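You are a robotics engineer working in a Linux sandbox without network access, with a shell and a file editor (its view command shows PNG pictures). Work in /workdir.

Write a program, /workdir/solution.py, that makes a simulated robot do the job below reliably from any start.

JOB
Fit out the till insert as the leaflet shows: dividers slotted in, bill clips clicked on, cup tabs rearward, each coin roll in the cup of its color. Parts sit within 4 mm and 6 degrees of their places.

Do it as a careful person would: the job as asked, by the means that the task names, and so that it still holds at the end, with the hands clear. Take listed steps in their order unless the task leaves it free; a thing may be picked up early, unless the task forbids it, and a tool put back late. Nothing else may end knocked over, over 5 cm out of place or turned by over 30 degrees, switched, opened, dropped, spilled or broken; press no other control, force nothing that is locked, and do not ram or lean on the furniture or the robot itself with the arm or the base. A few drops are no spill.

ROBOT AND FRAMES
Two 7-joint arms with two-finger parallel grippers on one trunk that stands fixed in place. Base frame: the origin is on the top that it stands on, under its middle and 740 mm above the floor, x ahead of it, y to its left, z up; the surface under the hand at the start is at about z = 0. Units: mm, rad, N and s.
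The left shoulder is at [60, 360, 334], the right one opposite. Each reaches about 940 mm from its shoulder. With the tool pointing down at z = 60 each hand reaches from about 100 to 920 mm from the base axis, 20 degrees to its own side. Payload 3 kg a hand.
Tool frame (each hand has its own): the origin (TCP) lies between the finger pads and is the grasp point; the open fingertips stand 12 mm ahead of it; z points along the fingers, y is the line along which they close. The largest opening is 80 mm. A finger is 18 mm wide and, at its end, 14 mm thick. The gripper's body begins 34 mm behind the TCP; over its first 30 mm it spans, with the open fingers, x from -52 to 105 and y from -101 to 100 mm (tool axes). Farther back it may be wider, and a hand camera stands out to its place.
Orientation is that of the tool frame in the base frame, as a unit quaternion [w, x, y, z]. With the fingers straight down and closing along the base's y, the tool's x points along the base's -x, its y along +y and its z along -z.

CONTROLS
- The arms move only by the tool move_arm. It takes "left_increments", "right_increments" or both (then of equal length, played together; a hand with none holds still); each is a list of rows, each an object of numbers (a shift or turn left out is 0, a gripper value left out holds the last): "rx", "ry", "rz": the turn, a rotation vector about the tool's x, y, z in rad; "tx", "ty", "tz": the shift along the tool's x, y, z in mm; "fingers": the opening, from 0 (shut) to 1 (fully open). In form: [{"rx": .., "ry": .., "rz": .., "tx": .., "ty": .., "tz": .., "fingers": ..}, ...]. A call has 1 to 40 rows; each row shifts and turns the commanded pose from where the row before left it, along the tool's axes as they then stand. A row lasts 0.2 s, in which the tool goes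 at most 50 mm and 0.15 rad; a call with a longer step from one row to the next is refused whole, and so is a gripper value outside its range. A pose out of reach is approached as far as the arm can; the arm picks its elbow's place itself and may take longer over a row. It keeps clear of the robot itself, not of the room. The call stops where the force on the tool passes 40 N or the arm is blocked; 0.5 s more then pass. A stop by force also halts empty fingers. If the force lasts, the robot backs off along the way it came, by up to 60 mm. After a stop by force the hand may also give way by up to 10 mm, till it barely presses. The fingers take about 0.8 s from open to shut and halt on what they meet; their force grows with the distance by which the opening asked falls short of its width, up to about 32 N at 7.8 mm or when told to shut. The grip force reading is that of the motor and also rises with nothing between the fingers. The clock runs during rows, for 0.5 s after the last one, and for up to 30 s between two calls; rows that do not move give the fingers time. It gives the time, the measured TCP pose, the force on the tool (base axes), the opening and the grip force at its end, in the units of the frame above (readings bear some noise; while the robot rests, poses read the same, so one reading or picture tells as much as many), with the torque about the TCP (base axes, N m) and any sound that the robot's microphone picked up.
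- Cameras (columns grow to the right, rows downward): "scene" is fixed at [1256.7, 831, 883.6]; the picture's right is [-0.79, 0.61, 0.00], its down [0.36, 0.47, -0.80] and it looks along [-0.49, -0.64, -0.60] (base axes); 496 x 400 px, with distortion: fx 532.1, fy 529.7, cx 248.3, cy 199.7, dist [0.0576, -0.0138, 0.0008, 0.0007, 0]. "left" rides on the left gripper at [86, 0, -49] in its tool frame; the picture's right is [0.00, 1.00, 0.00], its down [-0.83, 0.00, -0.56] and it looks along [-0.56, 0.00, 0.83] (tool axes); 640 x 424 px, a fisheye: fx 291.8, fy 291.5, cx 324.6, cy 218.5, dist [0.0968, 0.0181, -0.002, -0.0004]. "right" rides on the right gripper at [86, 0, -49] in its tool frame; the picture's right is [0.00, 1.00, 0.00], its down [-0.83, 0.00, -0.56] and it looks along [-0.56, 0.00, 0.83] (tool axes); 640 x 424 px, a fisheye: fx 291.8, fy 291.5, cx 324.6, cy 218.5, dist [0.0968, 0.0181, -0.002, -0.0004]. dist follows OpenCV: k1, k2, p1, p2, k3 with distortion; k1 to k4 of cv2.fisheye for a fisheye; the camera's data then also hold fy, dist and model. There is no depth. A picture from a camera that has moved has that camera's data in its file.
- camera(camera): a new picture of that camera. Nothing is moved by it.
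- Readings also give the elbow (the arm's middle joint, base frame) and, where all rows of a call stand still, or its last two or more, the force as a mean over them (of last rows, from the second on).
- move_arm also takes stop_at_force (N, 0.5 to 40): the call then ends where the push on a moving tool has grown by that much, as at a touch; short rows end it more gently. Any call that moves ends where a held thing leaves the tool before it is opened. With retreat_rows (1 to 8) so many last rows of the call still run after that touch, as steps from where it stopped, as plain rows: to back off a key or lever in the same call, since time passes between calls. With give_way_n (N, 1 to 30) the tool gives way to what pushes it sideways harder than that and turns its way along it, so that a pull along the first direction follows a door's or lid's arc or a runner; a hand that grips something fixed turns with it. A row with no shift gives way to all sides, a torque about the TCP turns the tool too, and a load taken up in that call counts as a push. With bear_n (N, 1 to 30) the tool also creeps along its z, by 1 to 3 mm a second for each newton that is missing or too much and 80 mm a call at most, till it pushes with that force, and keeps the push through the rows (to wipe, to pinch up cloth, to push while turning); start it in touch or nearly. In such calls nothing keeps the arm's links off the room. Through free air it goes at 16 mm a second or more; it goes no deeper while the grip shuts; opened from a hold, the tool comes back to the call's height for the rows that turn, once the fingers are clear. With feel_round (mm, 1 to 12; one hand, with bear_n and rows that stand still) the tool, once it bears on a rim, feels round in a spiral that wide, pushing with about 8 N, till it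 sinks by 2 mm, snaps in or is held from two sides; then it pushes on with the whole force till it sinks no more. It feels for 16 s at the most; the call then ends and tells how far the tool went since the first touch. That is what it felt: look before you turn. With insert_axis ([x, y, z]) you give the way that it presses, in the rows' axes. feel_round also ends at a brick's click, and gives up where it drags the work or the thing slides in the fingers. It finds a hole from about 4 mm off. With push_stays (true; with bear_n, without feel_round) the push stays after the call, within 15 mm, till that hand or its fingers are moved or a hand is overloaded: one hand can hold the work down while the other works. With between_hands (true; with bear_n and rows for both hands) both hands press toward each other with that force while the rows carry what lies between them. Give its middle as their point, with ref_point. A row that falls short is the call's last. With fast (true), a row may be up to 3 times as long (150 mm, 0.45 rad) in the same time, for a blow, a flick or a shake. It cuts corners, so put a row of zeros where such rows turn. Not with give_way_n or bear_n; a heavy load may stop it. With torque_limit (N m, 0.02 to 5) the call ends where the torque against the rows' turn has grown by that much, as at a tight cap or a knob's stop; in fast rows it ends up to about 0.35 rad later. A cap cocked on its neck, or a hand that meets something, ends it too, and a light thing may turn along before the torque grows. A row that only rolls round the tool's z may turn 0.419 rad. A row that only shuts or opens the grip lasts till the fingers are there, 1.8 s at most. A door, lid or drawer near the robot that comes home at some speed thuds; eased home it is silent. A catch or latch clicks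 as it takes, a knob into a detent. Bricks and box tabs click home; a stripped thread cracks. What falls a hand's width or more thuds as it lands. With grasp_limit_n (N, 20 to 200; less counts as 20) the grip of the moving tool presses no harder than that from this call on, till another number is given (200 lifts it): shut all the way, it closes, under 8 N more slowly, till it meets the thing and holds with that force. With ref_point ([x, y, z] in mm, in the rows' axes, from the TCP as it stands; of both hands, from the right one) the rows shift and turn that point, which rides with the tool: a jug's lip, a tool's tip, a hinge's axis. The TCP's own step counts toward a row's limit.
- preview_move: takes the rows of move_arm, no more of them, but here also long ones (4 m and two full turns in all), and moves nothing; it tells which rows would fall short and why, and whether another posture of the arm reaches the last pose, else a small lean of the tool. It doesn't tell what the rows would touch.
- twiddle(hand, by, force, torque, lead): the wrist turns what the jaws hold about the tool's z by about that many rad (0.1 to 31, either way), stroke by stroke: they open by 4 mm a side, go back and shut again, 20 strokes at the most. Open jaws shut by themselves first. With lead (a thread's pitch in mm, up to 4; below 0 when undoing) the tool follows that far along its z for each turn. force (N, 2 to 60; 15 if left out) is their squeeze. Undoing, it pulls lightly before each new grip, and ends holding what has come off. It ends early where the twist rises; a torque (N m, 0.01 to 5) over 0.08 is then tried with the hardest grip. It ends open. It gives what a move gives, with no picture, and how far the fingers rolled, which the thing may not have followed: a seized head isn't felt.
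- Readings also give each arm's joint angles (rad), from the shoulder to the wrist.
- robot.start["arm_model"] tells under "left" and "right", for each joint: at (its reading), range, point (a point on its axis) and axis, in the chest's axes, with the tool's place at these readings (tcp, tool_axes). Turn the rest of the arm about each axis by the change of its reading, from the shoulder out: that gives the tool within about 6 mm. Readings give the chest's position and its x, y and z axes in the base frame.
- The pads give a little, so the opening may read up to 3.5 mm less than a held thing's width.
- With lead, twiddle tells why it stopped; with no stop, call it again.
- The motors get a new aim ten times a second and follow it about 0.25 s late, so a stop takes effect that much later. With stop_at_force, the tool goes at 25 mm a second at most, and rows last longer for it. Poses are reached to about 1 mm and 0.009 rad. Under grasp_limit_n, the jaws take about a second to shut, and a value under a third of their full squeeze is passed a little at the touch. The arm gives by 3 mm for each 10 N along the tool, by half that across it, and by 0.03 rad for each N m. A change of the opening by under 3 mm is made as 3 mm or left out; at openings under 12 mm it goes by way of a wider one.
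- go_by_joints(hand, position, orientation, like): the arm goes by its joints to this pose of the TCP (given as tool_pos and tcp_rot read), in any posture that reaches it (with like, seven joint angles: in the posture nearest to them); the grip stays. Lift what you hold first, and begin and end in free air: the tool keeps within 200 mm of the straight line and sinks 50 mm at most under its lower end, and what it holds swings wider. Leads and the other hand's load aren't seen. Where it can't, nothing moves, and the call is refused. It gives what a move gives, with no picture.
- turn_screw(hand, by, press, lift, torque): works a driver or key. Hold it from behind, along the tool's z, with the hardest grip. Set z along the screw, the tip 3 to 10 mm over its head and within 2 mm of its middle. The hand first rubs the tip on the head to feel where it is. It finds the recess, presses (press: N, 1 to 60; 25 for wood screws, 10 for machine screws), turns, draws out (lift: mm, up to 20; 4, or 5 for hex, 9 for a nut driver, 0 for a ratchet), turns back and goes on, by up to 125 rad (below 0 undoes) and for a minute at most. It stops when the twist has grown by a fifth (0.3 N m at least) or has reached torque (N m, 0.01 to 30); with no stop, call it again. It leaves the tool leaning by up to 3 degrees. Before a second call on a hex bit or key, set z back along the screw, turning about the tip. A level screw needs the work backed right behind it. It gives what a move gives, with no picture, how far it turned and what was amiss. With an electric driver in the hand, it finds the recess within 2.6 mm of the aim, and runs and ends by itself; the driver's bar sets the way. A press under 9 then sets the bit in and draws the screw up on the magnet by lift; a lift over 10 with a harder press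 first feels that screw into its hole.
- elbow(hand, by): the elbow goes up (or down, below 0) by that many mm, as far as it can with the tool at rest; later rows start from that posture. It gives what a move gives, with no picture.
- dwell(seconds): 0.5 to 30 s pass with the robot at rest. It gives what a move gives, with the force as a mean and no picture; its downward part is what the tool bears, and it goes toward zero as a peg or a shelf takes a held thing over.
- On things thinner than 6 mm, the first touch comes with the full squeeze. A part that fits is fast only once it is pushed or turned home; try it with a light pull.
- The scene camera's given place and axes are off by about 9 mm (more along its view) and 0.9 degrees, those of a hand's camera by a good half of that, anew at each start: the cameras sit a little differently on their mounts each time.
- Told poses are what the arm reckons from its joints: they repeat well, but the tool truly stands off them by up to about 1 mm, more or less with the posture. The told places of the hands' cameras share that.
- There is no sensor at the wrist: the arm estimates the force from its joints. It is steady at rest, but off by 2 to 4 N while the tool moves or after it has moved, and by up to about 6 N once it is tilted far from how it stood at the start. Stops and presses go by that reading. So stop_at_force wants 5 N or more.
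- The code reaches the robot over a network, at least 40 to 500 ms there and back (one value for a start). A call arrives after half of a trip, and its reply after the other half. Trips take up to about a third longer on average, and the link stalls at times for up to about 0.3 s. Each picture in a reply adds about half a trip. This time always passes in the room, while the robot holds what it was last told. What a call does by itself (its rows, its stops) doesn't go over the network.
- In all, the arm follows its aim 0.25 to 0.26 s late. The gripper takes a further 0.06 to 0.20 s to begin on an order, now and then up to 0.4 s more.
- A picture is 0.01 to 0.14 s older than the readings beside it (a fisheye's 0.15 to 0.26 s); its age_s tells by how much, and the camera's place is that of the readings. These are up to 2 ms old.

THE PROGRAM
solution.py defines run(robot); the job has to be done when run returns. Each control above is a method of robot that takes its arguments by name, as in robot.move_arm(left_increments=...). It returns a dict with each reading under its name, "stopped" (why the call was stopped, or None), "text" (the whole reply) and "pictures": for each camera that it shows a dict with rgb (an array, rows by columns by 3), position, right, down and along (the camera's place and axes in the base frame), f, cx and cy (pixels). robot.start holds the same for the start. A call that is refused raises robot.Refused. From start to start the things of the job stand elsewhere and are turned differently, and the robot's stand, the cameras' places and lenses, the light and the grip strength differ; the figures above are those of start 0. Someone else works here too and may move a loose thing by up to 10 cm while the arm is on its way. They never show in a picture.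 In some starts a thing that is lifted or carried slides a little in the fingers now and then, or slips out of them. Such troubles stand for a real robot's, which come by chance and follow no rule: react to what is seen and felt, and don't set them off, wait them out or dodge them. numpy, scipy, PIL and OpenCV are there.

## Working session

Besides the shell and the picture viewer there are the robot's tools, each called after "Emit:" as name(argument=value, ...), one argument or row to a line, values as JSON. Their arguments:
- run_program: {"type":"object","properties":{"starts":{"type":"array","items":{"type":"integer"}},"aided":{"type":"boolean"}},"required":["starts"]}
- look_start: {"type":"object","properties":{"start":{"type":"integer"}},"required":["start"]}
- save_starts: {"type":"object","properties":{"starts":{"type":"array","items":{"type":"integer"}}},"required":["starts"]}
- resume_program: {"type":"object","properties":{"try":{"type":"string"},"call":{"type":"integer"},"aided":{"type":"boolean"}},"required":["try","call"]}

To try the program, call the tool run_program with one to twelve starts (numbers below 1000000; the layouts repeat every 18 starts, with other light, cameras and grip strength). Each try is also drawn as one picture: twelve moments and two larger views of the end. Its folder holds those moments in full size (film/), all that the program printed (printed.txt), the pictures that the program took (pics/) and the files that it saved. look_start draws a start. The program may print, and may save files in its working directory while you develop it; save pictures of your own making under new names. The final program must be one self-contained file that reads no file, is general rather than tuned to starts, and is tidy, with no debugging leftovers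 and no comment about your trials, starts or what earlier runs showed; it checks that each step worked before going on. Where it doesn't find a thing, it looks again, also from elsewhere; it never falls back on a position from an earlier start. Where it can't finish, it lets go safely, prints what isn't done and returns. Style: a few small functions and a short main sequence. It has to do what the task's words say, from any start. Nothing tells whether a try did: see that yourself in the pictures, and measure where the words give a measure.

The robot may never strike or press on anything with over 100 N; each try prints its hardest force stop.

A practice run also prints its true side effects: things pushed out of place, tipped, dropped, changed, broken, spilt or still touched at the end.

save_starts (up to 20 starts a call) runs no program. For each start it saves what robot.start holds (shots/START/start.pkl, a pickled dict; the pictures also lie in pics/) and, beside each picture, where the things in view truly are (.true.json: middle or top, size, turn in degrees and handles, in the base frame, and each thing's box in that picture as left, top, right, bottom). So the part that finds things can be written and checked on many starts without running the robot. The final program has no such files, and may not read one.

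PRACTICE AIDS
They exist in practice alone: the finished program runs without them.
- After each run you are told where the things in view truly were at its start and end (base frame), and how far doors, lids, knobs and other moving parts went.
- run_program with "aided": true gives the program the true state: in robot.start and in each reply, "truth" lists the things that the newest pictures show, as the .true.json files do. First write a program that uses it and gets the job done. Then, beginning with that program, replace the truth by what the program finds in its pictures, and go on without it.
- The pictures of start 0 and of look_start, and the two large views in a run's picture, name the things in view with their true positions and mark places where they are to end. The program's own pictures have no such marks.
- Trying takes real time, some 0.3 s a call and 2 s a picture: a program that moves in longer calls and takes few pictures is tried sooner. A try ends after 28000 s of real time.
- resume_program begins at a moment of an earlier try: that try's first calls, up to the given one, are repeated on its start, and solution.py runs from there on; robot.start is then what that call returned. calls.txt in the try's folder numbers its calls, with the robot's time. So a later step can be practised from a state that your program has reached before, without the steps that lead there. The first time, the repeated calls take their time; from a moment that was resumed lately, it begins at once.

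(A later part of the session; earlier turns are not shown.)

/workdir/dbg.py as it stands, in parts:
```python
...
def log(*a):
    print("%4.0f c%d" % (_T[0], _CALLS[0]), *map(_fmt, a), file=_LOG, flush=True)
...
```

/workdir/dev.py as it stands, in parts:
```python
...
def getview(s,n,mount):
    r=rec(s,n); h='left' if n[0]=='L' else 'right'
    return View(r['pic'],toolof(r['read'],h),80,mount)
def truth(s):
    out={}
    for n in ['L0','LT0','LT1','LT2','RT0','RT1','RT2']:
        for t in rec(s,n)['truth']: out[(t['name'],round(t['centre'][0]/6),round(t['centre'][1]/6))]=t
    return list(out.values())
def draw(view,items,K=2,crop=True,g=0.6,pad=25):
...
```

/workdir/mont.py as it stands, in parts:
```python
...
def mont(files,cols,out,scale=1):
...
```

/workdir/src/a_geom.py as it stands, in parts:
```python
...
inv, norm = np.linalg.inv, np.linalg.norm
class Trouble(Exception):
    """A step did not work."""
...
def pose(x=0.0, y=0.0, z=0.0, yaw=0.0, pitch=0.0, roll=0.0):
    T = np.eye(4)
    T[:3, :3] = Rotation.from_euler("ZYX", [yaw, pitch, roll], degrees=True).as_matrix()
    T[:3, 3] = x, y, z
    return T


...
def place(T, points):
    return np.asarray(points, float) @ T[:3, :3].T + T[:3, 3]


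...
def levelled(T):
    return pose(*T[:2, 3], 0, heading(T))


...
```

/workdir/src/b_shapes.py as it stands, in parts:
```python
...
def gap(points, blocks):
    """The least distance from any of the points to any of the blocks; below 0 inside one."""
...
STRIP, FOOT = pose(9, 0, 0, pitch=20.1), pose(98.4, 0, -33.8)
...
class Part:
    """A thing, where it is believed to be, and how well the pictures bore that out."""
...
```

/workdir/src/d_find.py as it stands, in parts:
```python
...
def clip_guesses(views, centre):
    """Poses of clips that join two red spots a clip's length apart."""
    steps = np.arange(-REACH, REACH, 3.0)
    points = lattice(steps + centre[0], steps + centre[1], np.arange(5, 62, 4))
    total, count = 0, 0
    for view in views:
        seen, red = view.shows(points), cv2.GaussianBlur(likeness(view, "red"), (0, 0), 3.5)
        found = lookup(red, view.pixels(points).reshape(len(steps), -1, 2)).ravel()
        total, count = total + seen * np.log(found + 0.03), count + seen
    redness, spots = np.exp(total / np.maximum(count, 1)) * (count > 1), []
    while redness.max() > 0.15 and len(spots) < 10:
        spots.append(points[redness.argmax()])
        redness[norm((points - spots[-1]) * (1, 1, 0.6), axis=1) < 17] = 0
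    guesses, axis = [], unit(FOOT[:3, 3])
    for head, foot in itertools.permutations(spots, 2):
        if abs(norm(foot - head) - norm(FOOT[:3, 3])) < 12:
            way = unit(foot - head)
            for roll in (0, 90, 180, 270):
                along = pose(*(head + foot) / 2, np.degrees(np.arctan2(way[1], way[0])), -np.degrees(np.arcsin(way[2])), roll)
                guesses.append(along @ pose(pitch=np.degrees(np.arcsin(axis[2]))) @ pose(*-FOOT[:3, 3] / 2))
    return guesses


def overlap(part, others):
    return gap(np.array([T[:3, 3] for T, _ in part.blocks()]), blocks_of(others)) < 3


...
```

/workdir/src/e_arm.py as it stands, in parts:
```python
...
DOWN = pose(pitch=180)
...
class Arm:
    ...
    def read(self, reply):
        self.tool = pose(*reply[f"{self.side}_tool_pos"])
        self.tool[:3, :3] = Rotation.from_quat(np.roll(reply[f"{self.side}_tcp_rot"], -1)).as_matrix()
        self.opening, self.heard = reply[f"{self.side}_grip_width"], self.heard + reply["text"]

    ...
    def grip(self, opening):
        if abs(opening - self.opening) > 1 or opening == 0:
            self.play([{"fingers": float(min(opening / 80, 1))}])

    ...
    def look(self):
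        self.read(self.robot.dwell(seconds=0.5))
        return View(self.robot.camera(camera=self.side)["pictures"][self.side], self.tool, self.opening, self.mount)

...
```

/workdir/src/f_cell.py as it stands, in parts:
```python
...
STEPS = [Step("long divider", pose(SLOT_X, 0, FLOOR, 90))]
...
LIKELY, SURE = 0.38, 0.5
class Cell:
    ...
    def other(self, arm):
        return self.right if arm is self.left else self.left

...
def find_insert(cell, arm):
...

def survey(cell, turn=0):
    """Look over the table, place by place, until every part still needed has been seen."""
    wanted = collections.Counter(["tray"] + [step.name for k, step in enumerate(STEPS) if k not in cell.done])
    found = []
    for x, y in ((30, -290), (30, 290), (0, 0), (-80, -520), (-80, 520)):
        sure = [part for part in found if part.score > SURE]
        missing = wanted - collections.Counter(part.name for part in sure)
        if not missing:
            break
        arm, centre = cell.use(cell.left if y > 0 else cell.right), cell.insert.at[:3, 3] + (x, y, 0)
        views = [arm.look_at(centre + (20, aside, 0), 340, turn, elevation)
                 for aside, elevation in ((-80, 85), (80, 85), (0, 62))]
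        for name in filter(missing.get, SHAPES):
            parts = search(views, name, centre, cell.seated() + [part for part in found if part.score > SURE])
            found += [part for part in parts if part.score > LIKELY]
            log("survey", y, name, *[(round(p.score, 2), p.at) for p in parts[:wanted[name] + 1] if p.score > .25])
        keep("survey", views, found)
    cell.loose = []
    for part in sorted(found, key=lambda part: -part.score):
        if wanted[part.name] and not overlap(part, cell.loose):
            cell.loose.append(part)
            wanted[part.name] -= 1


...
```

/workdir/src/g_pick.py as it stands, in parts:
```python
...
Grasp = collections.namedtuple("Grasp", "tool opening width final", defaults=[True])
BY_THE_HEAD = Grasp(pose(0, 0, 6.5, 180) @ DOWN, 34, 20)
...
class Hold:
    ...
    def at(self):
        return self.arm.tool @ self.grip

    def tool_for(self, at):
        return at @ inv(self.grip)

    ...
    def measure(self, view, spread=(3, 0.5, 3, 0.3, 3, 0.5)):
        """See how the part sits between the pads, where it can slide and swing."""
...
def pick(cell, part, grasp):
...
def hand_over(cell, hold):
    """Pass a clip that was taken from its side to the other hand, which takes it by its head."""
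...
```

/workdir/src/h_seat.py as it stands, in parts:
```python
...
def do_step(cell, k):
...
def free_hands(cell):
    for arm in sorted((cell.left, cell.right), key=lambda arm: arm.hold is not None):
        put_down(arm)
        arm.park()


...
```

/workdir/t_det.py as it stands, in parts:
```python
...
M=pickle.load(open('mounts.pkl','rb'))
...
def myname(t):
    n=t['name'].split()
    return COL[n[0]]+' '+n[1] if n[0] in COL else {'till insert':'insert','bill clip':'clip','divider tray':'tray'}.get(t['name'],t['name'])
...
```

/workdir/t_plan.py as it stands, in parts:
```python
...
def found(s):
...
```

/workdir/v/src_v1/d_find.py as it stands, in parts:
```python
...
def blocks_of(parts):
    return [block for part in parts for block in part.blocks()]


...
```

```bash
cd /workdir; cat src/g_pick.py src/h_seat.py
```

```text
# ---------------------------------------------------------------- picking

# The tool's pose in the part's frame, the opening beforehand, the width held, and whether the part can be seated so.
Grasp = collections.namedtuple("Grasp", "tool opening width final", defaults=[True])
BY_THE_HEAD = Grasp(pose(0, 0, 6.5, 180) @ DOWN, 34, 20)
TABLE = box(-1000, 2000, -1500, 1500, -100, 2)


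def hand_points(opening):
    """Points on the fingers, the gripper's body and the camera, in the tool frame."""
    across = np.outer((-1, 1), opening / 2 + np.array([0, 3.5, 7, 10.5, 14])).ravel()
    return np.r_[lattice(np.linspace(-9, 9, 6), across, np.arange(12, -34, -4)),
                 lattice((-10, 0, 10), np.outer((-1, 1), opening / 2 + np.array([20, 27])).ravel(), [-22]),
                 lattice((-25, -8, 8, 25), np.linspace(-100, 100, 15), [-34]),
                 lattice(np.linspace(40, 105, 6), (-20, 0, 20), [-34])]


def grasps(part):
    """The ways to take the part, the preferred ones first."""
    if part.kind == "divider":
        return [Grasp(pose(0, 0, 31, yaw) @ DOWN, 20, 4) for yaw in (0, 180)]
    if part.kind == "cup":
        return [Grasp(pose(-39.5, 0, 51, yaw) @ DOWN, 22, 5) for yaw in (90, -90)]
    if part.kind == "roll":
        width = 2 * part.shape.radius
        return [Grasp(pose(x, 0, 8, yaw) @ DOWN, width + room, width)
                for x in (0, 10, -10) for room in (16, 8) for yaw in (0, 180)]
    sideways = pose(roll=-90 if part.at[2, 1] > 0 else 90)
    by_strip = [Grasp(STRIP @ sideways @ pose(x, 0, height, 180) @ DOWN, opening, 3, False)
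                for height in (7, 9) for opening in (16, 11) for x in (66, 71, 76, 61)]
    by_foot = [Grasp(FOOT @ sideways @ pose(4, 0, height, 180) @ DOWN, opening, 8, False)
               for height in (7, 9) for opening in (20, 15)]
    return [BY_THE_HEAD, BY_THE_HEAD._replace(opening=28)] + by_strip + by_foot


def rate(cell, part, grasp, seat):
    """The merit of a grasp: room for the hand, a hand that points down, and a wrist that is little wound."""
    arm, tool = cell.arm_for(part.at), part.at @ grasp.tool
    others = [cell.insert] + cell.seated() + [other for other in cell.loose if other is not part]
    room = gap(place(tool, hand_points(grasp.opening)), blocks_of(others) + [TABLE])
    winding = max(abs(arm.winding(tool)), abs(arm.winding(cell.insert.at @ seat @ grasp.tool)) * grasp.final)
    lean = np.degrees(np.arccos(np.clip(-tool[2, 2], -1, 1)))
    failures = sum(near(tool, other, 8, 15) for other in cell.failed)
    return (min(room, 4) + 3 * grasp.final + 0.03 * tool[2, 3] - 3 * failures
            - 0.01 * winding - 0.1 * max(winding - 150, 0) - 0.5 * max(lean - 30, 0))


def choose(cell, step):
    """The loose part and the grasp that suit this step best."""
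    options = [(rate(cell, part, grasp, step.seat) - 0.04 * rank, part, grasp)
               for part in cell.loose if part.name == step.name for rank, grasp in enumerate(grasps(part))]
    if not options:
        raise Trouble(f"no {step.name} is in sight")
    merit, part, grasp = max(options, key=lambda option: option[0])
    log("grasp", part.name, merit, part.at, grasp.tool, grasp[1:])
    return part, grasp


class Hold:
    """A part in a hand: its pose in the tool frame (`grip`), and a tool pose at which it can be put down (`rest`)."""

    def __init__(self, arm, part, grasp):
        self.arm, self.part, self.grasp, self.rest = arm, part, grasp, arm.tool
        self.grip = inv(arm.tool) @ part.at

    @property
    def at(self):
        return self.arm.tool @ self.grip

    def tool_for(self, at):
        return at @ inv(self.grip)

    def check(self):
        if not max(self.grasp.width - 3.6, 0.9) < self.arm.opening < self.grasp.width + 2.5:
            raise Trouble(f"the {self.part.name} is not in the hand")

    def measure(self, view, spread=(3, 0.5, 3, 0.3, 3, 0.5)):
        """See how the part sits between the pads, where it can slide and swing."""
        self.check()
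        tool, swings = self.arm.tool, (0, -8, 8) if spread[4] else (0,)
        fits = [fit([view], self.part.shape, tool @ pose(pitch=swing) @ self.grip, spread, tool) for swing in swings]
        at, score = max(fits, key=lambda result: result[1] - 0.005 * apart(self.at, result[0])[1])
        log("in hand", self.part.name, score, step_between(np.eye(4), inv(tool) @ at @ inv(self.grip)), "w", self.arm.opening)
        keep("hand", [view], [Part(self.part.name, at)])
        self.part.at, self.grip = at, inv(tool) @ at
        if score < 0.33 or (self.part.kind != "roll" and not near(self.grip, inv(self.grasp.tool), 40, 14)):
            raise Trouble(f"the {self.part.name} has slipped in the hand")


def take(arm, part, grasp, spread, blocks):
    """Close in on the part, placing it anew from each picture on the way, and shut the fingers on it."""
    arm.grip(grasp.opening)
    arm.travel(part.at @ grasp.tool @ pose(z=-90))
    views = []
    for share, back in ((1, 36), (0.5, 28)):
        views.append(arm.look())
        at, score = fit(views, part.shape, part.at, share * np.array(spread), blocks=blocks)
        log("refit", part.name, score, step_between(pose(*part.at[:3, 3]), at @ inv(part.at) @ pose(*part.at[:3, 3])))
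        keep("refit", views, [Part(part.name, at)])
        if score < 0.36:
            raise Trouble(f"the {part.name} is not where it was")
        part.at = Part(part.name, at).at
        arm.reach(part.at @ grasp.tool @ pose(z=-back))
    target = part.at @ grasp.tool
    if not arm.ease(arm.slack() @ target):
        log("touched early", step_between(target, arm.tool))
        if not near(arm.tool, target, 5, 4):
            raise Trouble(f"something is in the way of the {part.name}")
        arm.move(arm.aim @ pose(z=-1))
    arm.grip(0)
    part.at = arm.tool @ inv(grasp.tool @ nudge(step_between(target, arm.tool) * [1, 0, 1, 0, 1, 0]))
    arm.hold = Hold(arm, part, grasp)
    log("closed", part.name, arm.opening, step_between(target, arm.tool))
    arm.hold.check()
    return arm.hold


def pick(cell, part, grasp):
    arm, others = cell.use(cell.arm_for(part.at)), [other for other in cell.loose if other is not part]
    cell.failed.append(part.at @ grasp.tool)
    hold = take(arm, part, grasp, (4, 4, 1, 1, 1, 2.5), blocks_of(others))
    cell.loose = others
    arm.move(raised(arm.aim, 45), pace=12)
    hold.check()
    cell.failed.pop()
    return hold


def hand_over(cell, hold):
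    """Pass a clip that was taken from its side to the other hand, which takes it by its head."""
    giver, taker = hold.arm, cell.other(hold.arm)
    tilted = pose(560, cell.insert.at[1, 3], 165, roll=45 * giver.sign)
    spot = min((tilted @ pose(yaw=yaw) @ pose(-45) for yaw in (0, 180)), key=lambda at: hold.tool_for(at)[2, 2])
    giver.travel(hold.tool_for(spot))
    hold.measure(giver.look())
    taken = take(taker, hold.part, BY_THE_HEAD, (3, 3, 3, 2, 2, 2), hand_blocks(giver.tool, giver.opening))
    giver.let_go()
    giver.move(giver.aim @ pose(20, 0, -60))
    cell.use(taker)
    return taken


def put_down(arm):
    """Lower what the hand holds until it rests, let go of it, and draw the hand back."""
    if arm.hold and arm.opening > 0.9:
        arm.travel(raised(arm.hold.rest, 45))
        arm.ease(arm.hold.rest)
    if not arm.parked:
        arm.let_go()


# ---------------------------------------------------------------- seating

def watch_divider(cell, hold, insert):
    """Have the other hand's camera measure the divider from the side, against the insert."""
    across = 125 if hold.part.name == "long divider" else 90
    view = cell.other(hold.arm).look_at(hold.at[:3, 3], 345, across, 35)
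    view.screens += hand_blocks(hold.arm.tool, hold.arm.opening)
    seen = cell.fit_insert([view], hold.part.blocks())
    if seen is None:
        raise Trouble("the insert is not where it was")
    view.told = insert @ inv(seen) @ view.told
    hold.measure(view, (4, 0, 3, 0, 3, 0))


def line_up(cell, hold, seat, height):
    """Hover over the seat and measure the held part against the insert; gives the seat as the hand sees it."""
    arm, divider = hold.arm, hold.part.kind == "divider"
    for _ in range(4):
        hover = raised(hold.tool_for(cell.insert.at @ seat), height)
        arm.travel(hover)
        view = arm.look()
        hold.measure(view, *[(0, 1, 0, 0.1, 0, 0.5)] * divider)
        insert = cell.fit_insert([view], hold.part.blocks())
        if insert is None:
            find_insert(cell, arm)
            continue
        cell.insert.at = levelled(insert)
        if divider:
            watch_divider(cell, hold, insert)
            hold.measure(view, (0, 0.5, 0, 0.1, 0, 0.3))
        if near(hover, raised(hold.tool_for(insert @ seat), height), 6, 5):
            return insert @ seat
    raise Trouble(f"the {hold.part.name} could not be lined up")


def height_over(hold, seat):
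    return hold.at[2, 3] - seat[2, 3]


def seat_divider(cell, hold, seat):
    """Dip one end into its slot, slide it to the slot's back, then bring the other end down."""
    arm, seat = hold.arm, line_up(cell, hold, seat, 55)
    half, end = hold.part.shape.blocks[0][1][0], 1 if seat[0, 0] > -0.5 else -1

    def tilted(slide, height, dip):
        corner, slope = pose(end * half), end * np.degrees(dip / half / 2)
        return hold.tool_for(seat @ pose(end * slide, 0, height) @ corner @ pose(pitch=slope) @ inv(corner))

    arm.reach(tilted(-2, 40, 11))
    slack = arm.slack()
    for stage in ((-2, 25, 11), (2.3, 25, 11), (2.3, 23, 0), (1, 18, 0), (0.5, -4, 0)):
        through = arm.ease(slack @ tilted(*stage), force=14)
        log("stage", stage, through, step_between(seat, hold.at))
        if not through:
            break
    return height_over(hold, seat) < 3


def seat_clip(cell, hold, seat):
    """Set the head on its stud, feeling round for it if need be, and press until it clicks."""
    arm, seat = hold.arm, line_up(cell, hold, seat, 25)
    arm.reach(hold.tool_for(raised(seat, 11)))
    arm.heard = ""
    arm.ease(arm.slack() @ hold.tool_for(raised(seat, -3)))
    log("touch", step_between(seat, hold.at))
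    if height_over(hold, seat) > 4.5:
        arm.play([{}] * 3, bear_n=30, feel_round=4)
        log("felt", step_between(seat, hold.at))
    if "snap" not in arm.heard:
        arm.ease(arm.aim @ pose(z=20), force=32)
        log("pressed", step_between(seat, hold.at))
    return "snap" in arm.heard


def seat_cup(cell, hold, seat):
    arm, seat = hold.arm, line_up(cell, hold, seat, 60)
    arm.reach(hold.tool_for(raised(seat, 36)))
    through = arm.ease(arm.slack() @ hold.tool_for(raised(seat, -3)))
    log("down", through, step_between(seat, hold.at))
    return height_over(hold, seat) < 3.5


def seat_roll(cell, hold, seat):
    """Lower the roll into its cup as far as the rim lets the fingertips go."""
    arm, seat = hold.arm, line_up(cell, hold, seat, 70)
    tool = hold.tool_for(seat)
    tool = raised(tool, FLOOR + 30 + 13.5 - tool[2, 3])
    arm.reach(raised(tool, 12))
    through = arm.ease(arm.slack() @ tool)
    log("down", through, step_between(seat, hold.at))
    return near(arm.tool, tool, 4, 4)


SEATING = {"divider": seat_divider, "clip": seat_clip, "cup": seat_cup, "roll": seat_roll}


def seat_part(cell, hold, seat):
    """Seat the held part, lining it up anew if it does not go home, and let go of it."""
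    arm, part = hold.arm, hold.part
    if part.kind == "roll" or part.name == "short divider":
        seat = min((seat, seat @ pose(yaw=180)), key=lambda at: abs(arm.winding(hold.tool_for(cell.insert.at @ at))))
    if part.kind in ("divider", "clip"):
        hold.rest = hold.tool_for(cell.insert.at @ seat)
    for _ in range(4):
        home = SEATING[part.kind](cell, hold, seat)
        hold.check()
        if home:
            arm.let_go()
            return
        arm.move(raised(arm.aim, 40), pace=8)
        find_insert(cell, arm)
    raise Trouble(f"the {part.name} does not go home")


# ---------------------------------------------------------------- the job

def do_step(cell, k):
    hold = pick(cell, *choose(cell, STEPS[k]))
    if not hold.grasp.final:
        hold = hand_over(cell, hold)
    seat_part(cell, hold, STEPS[k].seat)
    if misplaced(cell, hold.arm, {k}):
        raise Trouble(f"the {STEPS[k].name} is not in its place")
    cell.done.add(k)


def free_hands(cell):
    for arm in sorted((cell.left, cell.right), key=lambda arm: arm.hold is not None):
        put_down(arm)
        arm.park()


def complete(cell, k):
    """Do a step; after a mishap, free the hands, look at everything anew and try again."""
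    for turn in (30, -30, 60, 0, 30, -30):
        try:
            return do_step(cell, k)
        except Trouble as trouble:
            print(f"Trying again: {trouble}."); log("TROUBLE", trouble)
            free_hands(cell)
            find_insert(cell, cell.right)
            survey(cell, turn)
    raise Trouble(f"the {STEPS[k].name} could not be fitted")


def run(robot):
    cell, everything = Cell(robot), set(range(len(STEPS)))
    try:
        find_insert(cell, cell.left)
        for arm in (cell.left, cell.right):
            calibrate_camera(cell, arm)
        for _ in range(3):
            survey(cell)
            for k in sorted(everything - cell.done):
                complete(cell, k)
            cell.done -= misplaced(cell, cell.right, everything)
            if cell.done == everything:
                break
    except Trouble as trouble:
        print(f"Giving up: {trouble}.")
    free_hands(cell)
    print("Not done: " + ", ".join(STEPS[k].name for k in sorted(everything - cell.done)) if cell.done != everything else "Done.")
```

```bash
cd /workdir; python3 - <<'E'
s=open('src/d_find.py').read()
s=s.replace('''def overlap(part, others):
    return gap(''','''def overlap(part, others):
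    others = [other for other in others if (other.name == "tray") == (part.name == "tray")]
    return gap(''')
open('src/d_find.py','w').write(s)
E
./build.sh dbg.py; cat t_plan.py; cat dbg.py; cat lg.sh; cat kv2.py; rm -f v/found*.pkl
```

```text
1145 solution.py
from t_det import *
import types
LOG=[]
import dev
def quiet(*a): pass
dev.log=dev.keep=quiet
class A(Arm):
    def __init__(s,side): s.side,s.sign=side,1 if side=='left' else -1
def found(s):
    f='v/found%d.pkl'%s
    if os.path.exists(f): return [Part(*p) for p in pickle.load(open(f,'rb'))]
    out=[]
    for name in list(SHAPES)[1:]:
        T=[t for t in truth(s) if myname(t)==name]
        h='L' if T[0]['centre'][1]>50 else 'R'
        V=[getview(s,h+'T%d'%k,M[s,h][0]) for k in range(3)]
        n={'clip':3,'short divider':2}.get(name,1)
        out+=search(V,name,np.array([540,330 if h=='L' else -290]),[p for p in out if p.score>.5])[:n]
    pickle.dump([(p.name,p.at,p.score) for p in out],open(f,'wb')); return out
def job(s):
    cell=Cell.__new__(Cell); cell.left,cell.right=A('left'),A('right'); cell.insert=Part('insert',M[s,'L'][1]); cell.done=set(); cell.failed=[]; cell.loose=found(s)
    line=f'{s}: min score {min(p.score for p in cell.loose):.2f} '
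    for k,st in enumerate(STEPS):
        part,g=choose(cell,st); tool=part.at@g.tool
        others=[cell.insert]+cell.seated()+[o for o in cell.loose if o is not part]
        room=gap(place(tool,hand_points(g.opening)),blocks_of(others)+[TABLE]); arm=cell.arm_for(part.at)
        w=arm.winding(tool); w2=arm.winding(cell.insert.at@st.seat@g.tool) if g.final else 0
        if room<3.5 or not g.final or max(abs(w),abs(w2))>150: line+=f'\n    {st.name} room {room:.1f} #{[x.tool is not None and np.allclose(x.tool,g.tool) and x.opening==g.opening for x in grasps(part)].index(True)} w{g.width} o{g.opening} wind {w:.0f} {w2:.0f} lean {np.degrees(np.arccos(-tool[2,2])):.0f}'
        cell.loose=[o for o in cell.loose if o is not part]; cell.done.add(k)
    return line
if __name__=='__main__':
    cv2.setNumThreads(1)
    with Pool(2) as P:
        for l in P.imap(job,range(18,36)): print(l,flush=True)


# ---- dev only
import pickle
np.set_printoptions(suppress=True, precision=2, linewidth=200)
_LOG = open("log.txt", "w"); _N = [0]; _T = [0.0]; _TRUTH = {}; _CALLS = [0]
def _fmt(a):
    if isinstance(a, np.ndarray) and a.shape == (4, 4):
        return "<%.1f %.1f %.1f | %.1f %.1f %.1f>" % (*a[:3, 3], *Rotation.from_matrix(a[:3, :3]).as_euler("ZYX", degrees=True))
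    if isinstance(a, np.ndarray): return "[" + " ".join("%.1f" % x for x in a.ravel()) + "]"
    if isinstance(a, (float, np.floating)): return "%.2f" % a
    if isinstance(a, tuple): return "(" + " ".join(map(_fmt, a)) + ")"
    return str(a).replace("\n", " / ")
def log(*a):
    print("%4.0f c%d" % (_T[0], _CALLS[0]), *map(_fmt, a), file=_LOG, flush=True)
def keep(tag, views, parts):
    _N[0] += 1
    pickle.dump({"views": [dict(pic=v.picture, tool=v.tool, opening=v.opening, mount=v.mount.copy(), truth=v.truth) for v in views],
                 "parts": [(p.name, p.at) for p in parts]}, open("k%03d_%s.pkl" % (_N[0], tag), "wb"))
    log("   kept", _N[0], tag)
_vi = View.__init__
def _init(self, picture, tool, opening, mount, *more):
    _vi(self, picture, tool, opening, mount, *more); self.picture, self.opening, self.truth = dict(picture), opening, _TRUTH.get("last")
View.__init__ = _init
class _Spy:
    def __init__(self, robot): self._r = robot; self.start = robot.start; self.Refused = robot.Refused
    def __getattr__(self, name):
        f = getattr(self._r, name)
        def call(**k):
            r = f(**k); _T[0] = r.get("time", _T[0]); _CALLS[0] += 1
            text = r.get("text", "")
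            odd = [l for l in text.split("\n") if not l.startswith(("left_", "right_", "time", "chest", "left joints", "right joints")) and l.strip()]
            if name != "camera" and (odd or r.get("stopped")): log("      ..", name, r.get("stopped"), " / ".join(odd)[:300])
            if r.get("truth") and name == "camera":
                _TRUTH["last"] = r["truth"]
                for t in r["truth"]:
                    seen = _TRUTH.setdefault(t["name"], [])
                    if not any(norm(np.subtract(t["centre"], o["centre"])) < 1.5 and abs(t["yaw"] - o["yaw"]) < 1.5 for o in seen):
                        seen.append(t); log("      truth", t["name"], t["centre"], t["yaw"], t["tilt"])
            return r
        return call
_run = run
def run(robot):
    _run(_Spy(robot))
#!/bin/bash
# lg.sh run start from_time to_time
f=$(ls -d /workdir/runs/$(printf %03d $1)_start$2)/log.txt
awk -v a=$3 -v b=$4 '$1>=a && $1<=b' $f | sed -E 's/stopped in row ([0-9]+) \((left|right) hand\): the force on the tool changed by as much as was asked; the commanded pose now lies on the row.s line, as far along as the tool got/TOUCH r\1/g; s/ time: .*//; s/ +/ /g' | awk '/ kept /{printf " #%s", $4; next} {printf "\n%s", substr($0,1,'${W:-170}')}'; echo
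from kv import *
ims=[]; K=float(os.environ.get('K',1))
for a in sys.argv[1:]:
    f=a.split(':'); r,s,n=f[:3]; V,P=load(r,s,int(n)); v=V[int(f[3]) if len(f)>3 else -1]
    im=draw(v,[(SHAPES[nm],at) for nm,at in P] if not os.environ.get('RAW') else [],K=K,crop=bool(os.environ.get('C')),g=.7).copy(); cv2.putText(im,a,(5,20),0,.7,(0,255,255),2); ims.append(im)
mont(ims,int(os.environ.get('N',3)),'v/a.png')
```

```bash
cd /workdir; time python3 t_plan.py
```

```text
18: min score 0.52 
    clip room 3.4 #0 w20 o34 wind -130 -83 lean 1
    clip room 1.4 #1 w20 o28 wind 62 -89 lean 19
19: min score 0.53 
    clip room 5.3 #8 w3 o11 wind 105 0 lean 2
    clip room 6.0 #18 w8 o20 wind 141 0 lean 2
    clip room -8.0 #0 w20 o34 wind -72 -100 lean 15
    grey cup room 41.6 #0 w5 o22 wind 161 -3 lean 1
20: min score 0.56 
    clip room 1.0 #1 w20 o28 wind -139 -104 lean 3
21: min score 0.47 
    clip room 6.9 #2 w3 o16 wind 22 0 lean 9
    clip room 4.6 #2 w3 o16 wind -86 0 lean 1
22: min score 0.56 
    clip room 2.9 #0 w20 o34 wind -131 -82 lean 0
    clip room 2.1 #1 w20 o28 wind -138 -88 lean 2
    clip room 2.7 #10 w3 o16 wind 25 0 lean 3
23: min score 0.57 
    clip room 2.4 #1 w20 o28 wind -137 -88 lean 2
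    clip room 12.4 #18 w8 o20 wind -157 0 lean 10
24: min score 0.58 
    clip room 4.7 #2 w3 o16 wind 28 0 lean 8
    clip room 5.3 #2 w3 o16 wind -7 0 lean 2
    clip room 5.2 #10 w3 o16 wind 103 0 lean 10
25: min score 0.57 
    clip room 1.7 #0 w20 o34 wind -121 -79 lean 3
    clip room 7.6 #2 w3 o16 wind 69 0 lean 6
    clip room 2.2 #13 w3 o16 wind -65 0 lean 4
26: min score 0.54 
    clip room 3.0 #1 w20 o28 wind -142 -91 lean 2
    clip room 2.9 #1 w20 o28 wind -136 -100 lean 3
    grey cup room 40.4 #0 w5 o22 wind 158 0 lean 1
27: min score 0.55 
    short divider room -0.5 #0 w4 o20 wind 45 76 lean 1
    clip room 4.6 #2 w3 o16 wind 26 0 lean 5
    clip room 5.6 #2 w3 o16 wind 83 0 lean 9
28: min score 0.11 
    clip room -8.0 #0 w20 o34 wind -83 -91 lean 16
29: min score 0.51 
    clip room 3.2 #1 w20 o28 wind -142 -88 lean 2
    clip room 4.0 #2 w3 o16 wind -95 0 lean 4
30: min score 0.46 
    clip room 3.1 #0 w20 o34 wind -119 -84 lean 0
    clip room 0.4 #0 w20 o34 wind 124 -90 lean 20
31: min score 0.15 
    clip room 2.6 #0 w20 o34 wind -131 -84 lean 2
    clip room 13.8 #18 w8 o20 wind -139 0 lean 9
32: min score 0.48 
    short divider room 2.9 #1 w4 o20 wind 53 -104 lean 1
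    clip room 0.0 #0 w20 o34 wind -136 -87 lean 0
    clip room -2.8 #0 w20 o34 wind -150 -94 lean 2
    clip room -42.6 #5 w3 o16 wind 132 0 lean 90
    orange roll room 2.2 #4 w25.0 o41.0 wind 69 69 lean 0
33: min score 0.58 
    clip room 4.5 #0 w20 o34 wind -151 -90 lean 2
    clip room 2.8 #1 w20 o28 wind -139 -98 lean 3
    green roll room 2.7 #0 w19.0 o35.0 wind 32 77 lean 2
34: min score 0.25 
    clip room -6.2 #18 w8 o20 wind 104 0 lean 0
35: min score 0.40 
    short divider room 3.4 #0 w4 o20 wind 53 79 lean 0
    clip room 3.2 #1 w20 o28 wind -140 -84 lean 1
    clip room 7.5 #2 w3 o16 wind -98 0 lean 6
    clip room 5.6 #18 w8 o20 wind 134 0 lean 2
real	6m5.068s
user	11m56.201s
sys	0m4.813s
```

```bash
cd /workdir; cat t_det.py | head -60; cat kv.py; cat > fv.py <<'E'
from t_plan import *
from kv import draw, mont
ims=[]
for s in map(int,sys.argv[1:]):
    P=found(s); T=[t for t in truth(s) if myname(t)=='clip']; h='L' if T[0]['centre'][1]>50 else 'R'
    print(s,[(p.name,round(p.score,2)) for p in P if p.score<.5])
    for t in T: print('   truth',t['centre'],t['yaw'],t['tilt'],t.get('size'))
    for p in P:
        if p.name=='clip': print('   found',p.at[:3,3].round(1),Rotation.from_matrix(p.at[:3,:3]).as_euler('ZYX',degrees=True).round(0),round(p.score,2))
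    for k in (0,1):
        v=getview(s,h+'T%d'%k,M[s,h][0])
        im=draw(v,[(p.shape,p.at) for p in P if p.name in('clip','tray') and (p.at[1,3]>50)==(h=='L')],K=2,crop=True,g=.7).copy(); cv2.putText(im,str(s),(5,20),0,.7,(0,255,255),2); ims.append(im)
mont(ims,2,'v/a.png')
E
python3 fv.py 19 28
```

```text
from dev import *
from multiprocessing import Pool
M=pickle.load(open('mounts.pkl','rb'))
COL={'nickel':'blue','dime':'green','quarter':'orange','dollar':'grey'}
def myname(t):
    n=t['name'].split()
    return COL[n[0]]+' '+n[1] if n[0] in COL else {'till insert':'insert','bill clip':'clip','divider tray':'tray'}.get(t['name'],t['name'])
def centre_of(p):
    off={'cup':(0,0,27),'divider':(0,2.5 if p.name[0]=='l' else 0,18),'clip':(47.7,0,-15),'insert':(0,0,22),'tray':(0,0,17)}.get(p.kind,(0,0,0))
    return place(p.at,off)
def job(a):
    s,name=a; T=[t for t in truth(s) if myname(t)==name]
    h='L' if name=='tray' or T[0]['centre'][1]>50 else 'R'
    if name=='insert': V=[getview(s,'L0',np.eye(4))]; c=np.array([520,0])
    else: V=[getview(s,h+'T%d'%k,M[s,h][0]) for k in range(3)]; c=np.array([540,330 if h=='L' else -290])
    t0=time.time(); F=search(V,name,c); dt=time.time()-t0
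    line=f'{s} {name:13s} {dt:.1f}s '
    for p in F[:len(T)+1+(name=='rail')]:
        if not T: line+=f' | {p.score:.2f} {p.at[:3,3].round()}'; continue
        t=min(T,key=lambda t:norm(centre_of(p)-t['centre'])); d=centre_of(p)-t['centre']
        dy=(heading(p.at)-t['yaw']+(0 if p.kind=='divider' else 90)+180)%360-180
        if p.kind=='roll' or name=='short divider': dy=(dy+90)%180-90
        line+=f' | {p.score:.2f} '+(f"{d.round(1)} y{dy:.0f} t{np.degrees(np.arccos(p.at[2,2])):.0f}/{t['tilt']}" if norm(d)<15 else f'FALSE{p.at[:2,3].round()}')
    return line
if __name__=='__main__':
    cv2.setNumThreads(1)
    names=sys.argv[1].split(','); S=eval(sys.argv[2]) if len(sys.argv)>2 else range(18,36)
    with Pool(2) as P:
        for l in P.imap(job,[(s,n) for n in names for s in S]): print(l,flush=True)
from dev import *
def rdir(r,s=None):
    return sorted(glob.glob(f'/workdir/runs/{int(r):03d}_start{s if s else "*"}'))[0]+'/'
def load(r,s,n):
    k=pickle.load(open(glob.glob(rdir(r,s)+'k%03d_*.pkl'%n)[0],'rb'))
    V=[View(v['pic'],v['tool'],v['opening'],v['mount']) for v in k['views']]
    for a,b in zip(V,k['views']): a.truth=b['truth']
    return V,k['parts']
if __name__=='__main__':
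    r,s=sys.argv[1:3]; ims=[]; K=float(os.environ.get('K',1))
    for a in sys.argv[3:]:
        n=int(a.rstrip('a')); V,P=load(r,s,n)
        for v in (V if a.endswith('a') else V[-1:]):
            im=draw(v,[(SHAPES[nm],at) for nm,at in P],K=K,crop=bool(os.environ.get('C')),g=.7).copy(); cv2.putText(im,str(n),(5,20),0,.7,(0,255,255),2); ims.append(im)
    mont(ims,int(os.environ.get('N',3)),'v/a.png')
19 []
   truth [506.0, 305.0, 14.0] -150.0 90 [20.0, 113.0, 46.0]
   truth [615.0, 357.0, 14.0] -89.0 90 [20.0, 113.0, 46.0]
   truth [602.0, 483.0, 11.0] 161.0 15 [20.0, 113.0, 46.0]
   found [586.1 437.2  15.8] [ 71. -15.  -1.] 0.63
   found [600.2 406.2  14.6] [-89.   1.  92.] 0.62
   found [539.7 343.3  14.8] [-151.   -2.   89.] 0.59
28 [('clip', np.float64(0.11))]
   truth [630.0, 240.0, 27.0] 91.0 0 [20.0, 113.0, 46.0]
   truth [629.0, 298.0, 27.0] 91.0 0 [20.0, 113.0, 46.0]
   truth [644.0, 339.0, 14.0] -107.0 90 [20.0, 113.0, 46.0]
   found [580.3 296.   45.2] [ 1.  2. -1.] 0.65
   found [581.7 237.8  43.1] [ 1.  0. -1.] 0.63
   found [593.  229.9  21. ] [ 39. -16.   0.] 0.11
```

View /workdir/v/a.png

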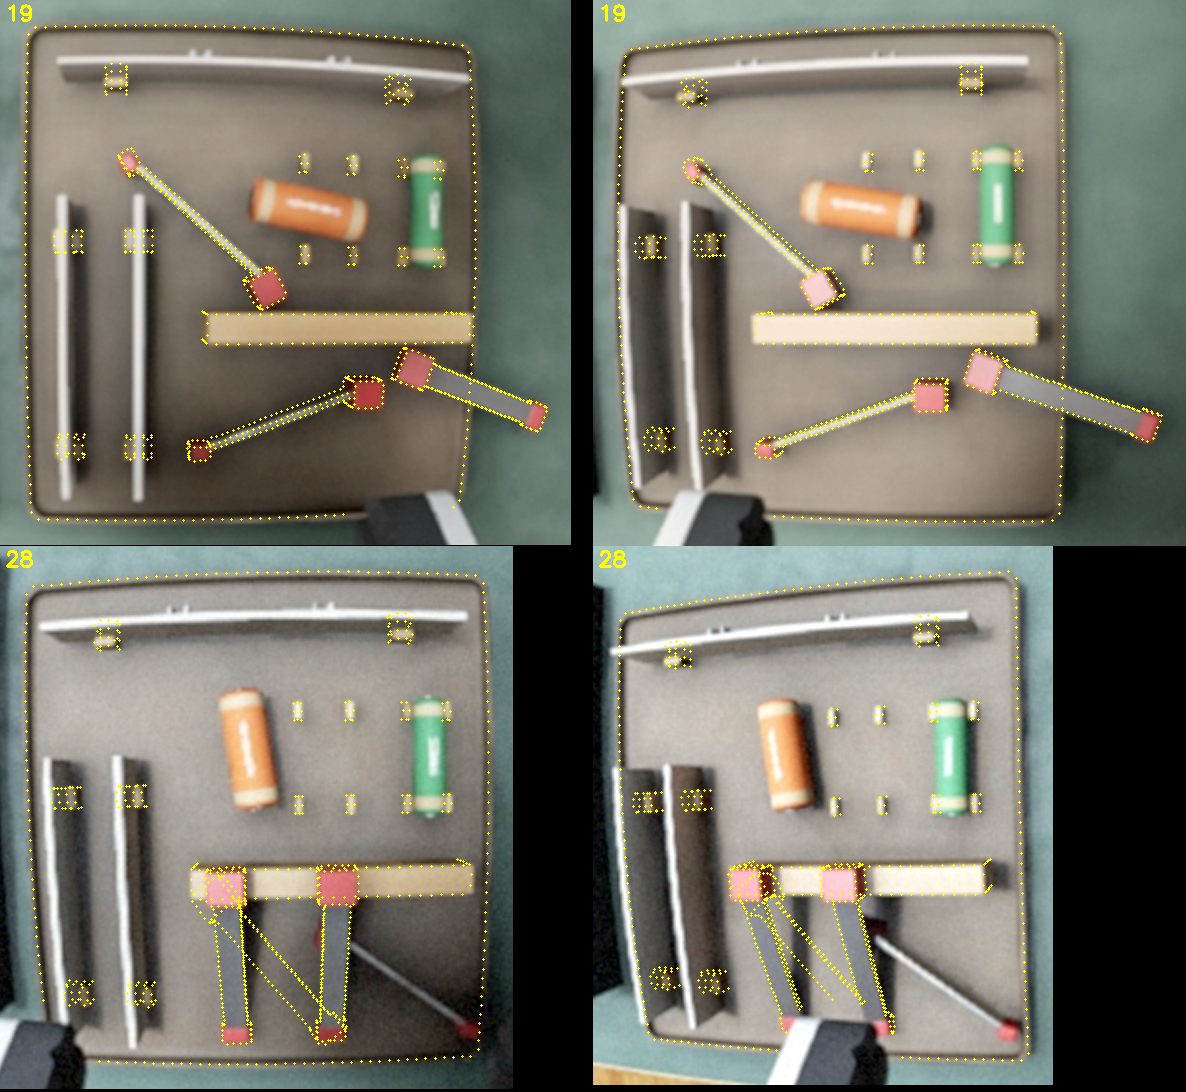

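```bash
cd /workdir; sed -i 's/for k in (0,1):/for k in eval(os.environ.get("V","(0,1)")):/; s/mont(ims,2,/mont(ims,int(os.environ.get("N",2)),/' fv.py; V="(1,)" N=3 python3 fv.py 27 30 31 32 34 35
```

```text
27 []
   truth [509.0, 324.0, 14.0] 138.0 90 [20.0, 113.0, 46.0]
   truth [609.0, 390.0, 27.0] 81.0 0 [20.0, 113.0, 46.0]
   truth [679.0, 487.0, 17.0] -112.0 90 [20.0, 113.0, 46.0]
   found [563.6 397.4  43.4] [-9.  1.  0.] 0.69
   found [556.3 304.   13.6] [138.  -1.  85.] 0.67
   found [713.  526.    9.2] [-112.   -9.  -91.] 0.57
30 [('short divider', np.float64(0.46))]
   truth [627.0, 215.0, 27.0] 90.0 0 [20.0, 113.0, 46.0]
   truth [627.0, 273.0, 27.0] 90.0 0 [20.0, 113.0, 46.0]
   truth [559.0, 366.0, 12.0] -4.0 19 [20.0, 113.0, 46.0]
   found [562.9 416.3  10.7] [-94. -20.   0.] 0.73
   found [581.7 215.7  41.9] [ 1. -0.  0.] 0.67
   found [581.  274.4  43. ] [0. 0. 1.] 0.65
31 [('short divider', np.float64(0.4)), ('clip', np.float64(0.15))]
   truth [649.0, 207.0, 14.0] -102.0 90 [20.0, 113.0, 46.0]
   truth [603.0, 276.0, 27.0] 91.0 0 [20.0, 113.0, 46.0]
   truth [601.0, 334.0, 27.0] 91.0 0 [20.0, 113.0, 46.0]
   found [556.  332.9  41.3] [ 1. -2.  0.] 0.7
   found [557.9 274.4  42.4] [ 2. -1.  0.] 0.58
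   found [558.8 339.   10.6] [-10.  -8. -95.] 0.15
32 [('clip', 0.48)]
   truth [634.0, 338.0, 27.0] 87.0 0 [20.0, 113.0, 46.0]
   truth [642.0, 386.0, 14.0] -88.0 90 [20.0, 113.0, 46.0]
   truth [643.0, 454.0, 27.0] 86.0 0 [20.0, 113.0, 46.0]
   found [587.2 340.5  43.4] [-3.  0.  0.] 0.66
   found [595.8 456.1  43.3] [-5.  1.  2.] 0.64
   found [588.8 445.6  64.5] [ -93.   21. -180.] 0.48
34 [('clip', 0.25)]
   truth [611.0, 322.0, 27.0] 89.0 0 [20.0, 113.0, 46.0]
   truth [612.0, 380.0, 27.0] 89.0 0 [20.0, 113.0, 46.0]
   truth [647.0, 436.0, 16.0] 36.0 90 [20.0, 113.0, 46.0]
   found [563.9 320.9  42.6] [-1.  0.  1.] 0.71
   found [565.  378.8  42.7] [-1.  0.  1.] 0.62
   found [599.3 417.8  15.9] [-126.   -0.   90.] 0.25
35 [('clip', 0.4)]
   truth [573.0, 336.0, 14.0] -99.0 90 [20.0, 113.0, 46.0]
   truth [636.0, 386.0, 27.0] 89.0 0 [20.0, 113.0, 46.0]
   truth [658.0, 427.0, 14.0] 25.0 90 [20.0, 113.0, 46.0]
   found [567.2 386.6  15.1] [-100.    1.   92.] 0.65
   found [589.7 388.6  43.7] [-2.  0.  1.] 0.62
   found [623.1 395.    7.9] [25. -6. 93.] 0.4
```

View /workdir/v/a.png

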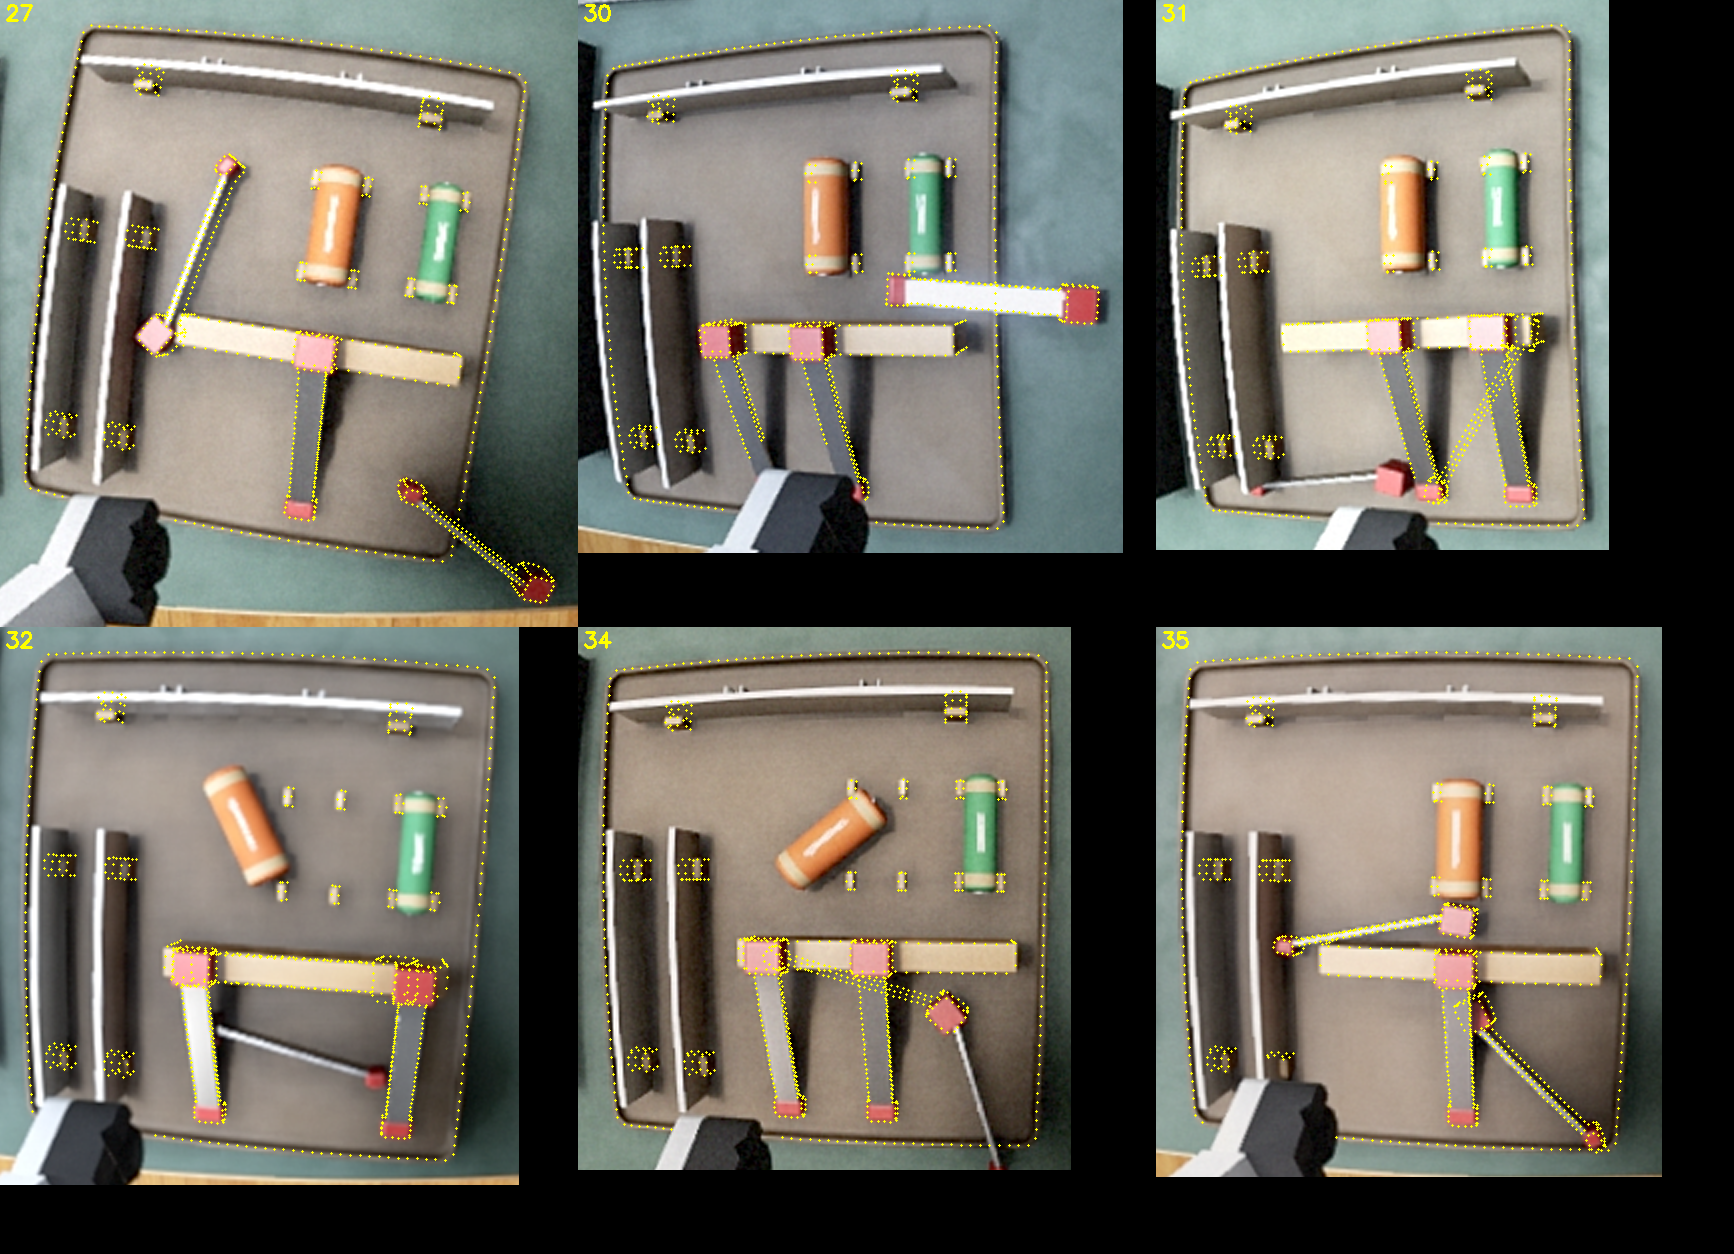

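```bash
cd /workdir; python3 - <<'E'
def sub(f,a,b):
    s=open(f).read(); assert s.count(a)==1,(f,a,s.count(a)); open(f,'w').write(s.replace(a,b))
sub('src/d_find.py','if abs(norm(foot - head) - norm(FOOT[:3, 3])) < 12:','if abs(norm(foot - head) - norm(FOOT[:3, 3])) < 12 and min(head[2], foot[2]) < 30:')
sub('src/g_pick.py','return [Grasp(pose(0, 0, 31, yaw) @ DOWN, 20, 4) for yaw in (0, 180)]','return [Grasp(pose(x, 0, 31, yaw) @ DOWN, 20, 4) for x in (0, 8, -8, 16, -16) for yaw in (0, 180)]')
sub('src/g_pick.py','''    return [BY_THE_HEAD, BY_THE_HEAD._replace(opening=28)] + by_strip + by_foot''','''    upright = [Grasp(frame @ pose(0, 0, height, 180) @ DOWN, width + 12, width, False)
               for frame, width in ((FOOT, 17.5), (STRIP @ pose(65), 14)) for height in (6, 9)]
    return [BY_THE_HEAD, BY_THE_HEAD._replace(opening=28)] + by_strip + by_foot + upright''')
sub('src/g_pick.py','''def put_down(arm):''','''def by_way_of_rail(cell, hold):
    """Set a clip whose head had no room for the fingers on a free stretch of the rail, and take it by its head."""
    trays, others = ([part for part in cell.loose if (part.name == "tray") == is_tray] for is_tray in (True, False))
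    if not trays:
        raise Trouble("the tray is not in sight")
    spots = [Part("clip", levelled(trays[0].at) @ pose(29.5, y, 43)) for y in range(-15, 101, 10)]
    spot = max(spots, key=lambda spot: min(gap(place(spot.at, spot.shape.points), blocks_of(others)), 60))
    hold.measure(hold.arm.look())
    hold.rest = hold.tool_for(spot.at)
    put_down(hold.arm)
    return pick(cell, spot, BY_THE_HEAD)


def put_down(arm):''')
sub('src/h_seat.py','''        hold = hand_over(cell, hold)
''','''        hold = (hand_over if abs(hold.grip[2, 1]) > 0.5 else by_way_of_rail)(cell, hold)
''')
sub('src/f_cell.py','''def survey(cell, turn=0):
    """Look over the table, place by place, until every part still needed has been seen."""
    wanted = collections.Counter(["tray"] + [step.name for k, step in enumerate(STEPS) if k not in cell.done])
    found = []
    for x, y in ((30, -290), (30, 290), (0, 0), (-80, -520), (-80, 520)):
        sure = [part for part in found if part.score > SURE]
        missing = wanted - collections.Counter(part.name for part in sure)
        if not missing:
            break
''','''def survey(cell, needed, turn=0):
    """Look over both trays for the parts still loose, and over the rest of the table until the needed one is seen."""
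    wanted = collections.Counter(["tray"] + [step.name for k, step in enumerate(STEPS) if k not in cell.done])
    found = []
    for count, (x, y) in enumerate(((30, -290), (30, 290), (0, 0), (-80, -520), (-80, 520))):
        sure = [part for part in found if part.score > SURE]
        missing = wanted - collections.Counter(part.name for part in sure)
        if count >= 2 and any(part.name == needed for part in sure):
            break
''')
sub('src/h_seat.py','''    for turn in (30, -30, 60, 0, 30, -30):
        try:
            return do_step(cell, k)
        except Trouble as trouble:
            print(f"Trying again: {trouble}."); log("TROUBLE", trouble)
            free_hands(cell)
            find_insert(cell, cell.right)
            survey(cell, turn)
''','''    name = STEPS[k].name
    for attempt, turn in enumerate((0, 30, -30, 60, 0, 30)):
        try:
            if attempt:
                free_hands(cell)
                find_insert(cell, cell.right)
            if attempt or not any(part.name == name and part.score > SURE for part in cell.loose):
                survey(cell, name, turn)
            return do_step(cell, k)
        except Trouble as trouble:
            print(f"Trying again: {trouble}."); log("TROUBLE", trouble)
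''')
sub('src/h_seat.py','''            survey(cell)
''','')
E
./build.sh dbg.py
```

```text
1162 solution.py
```

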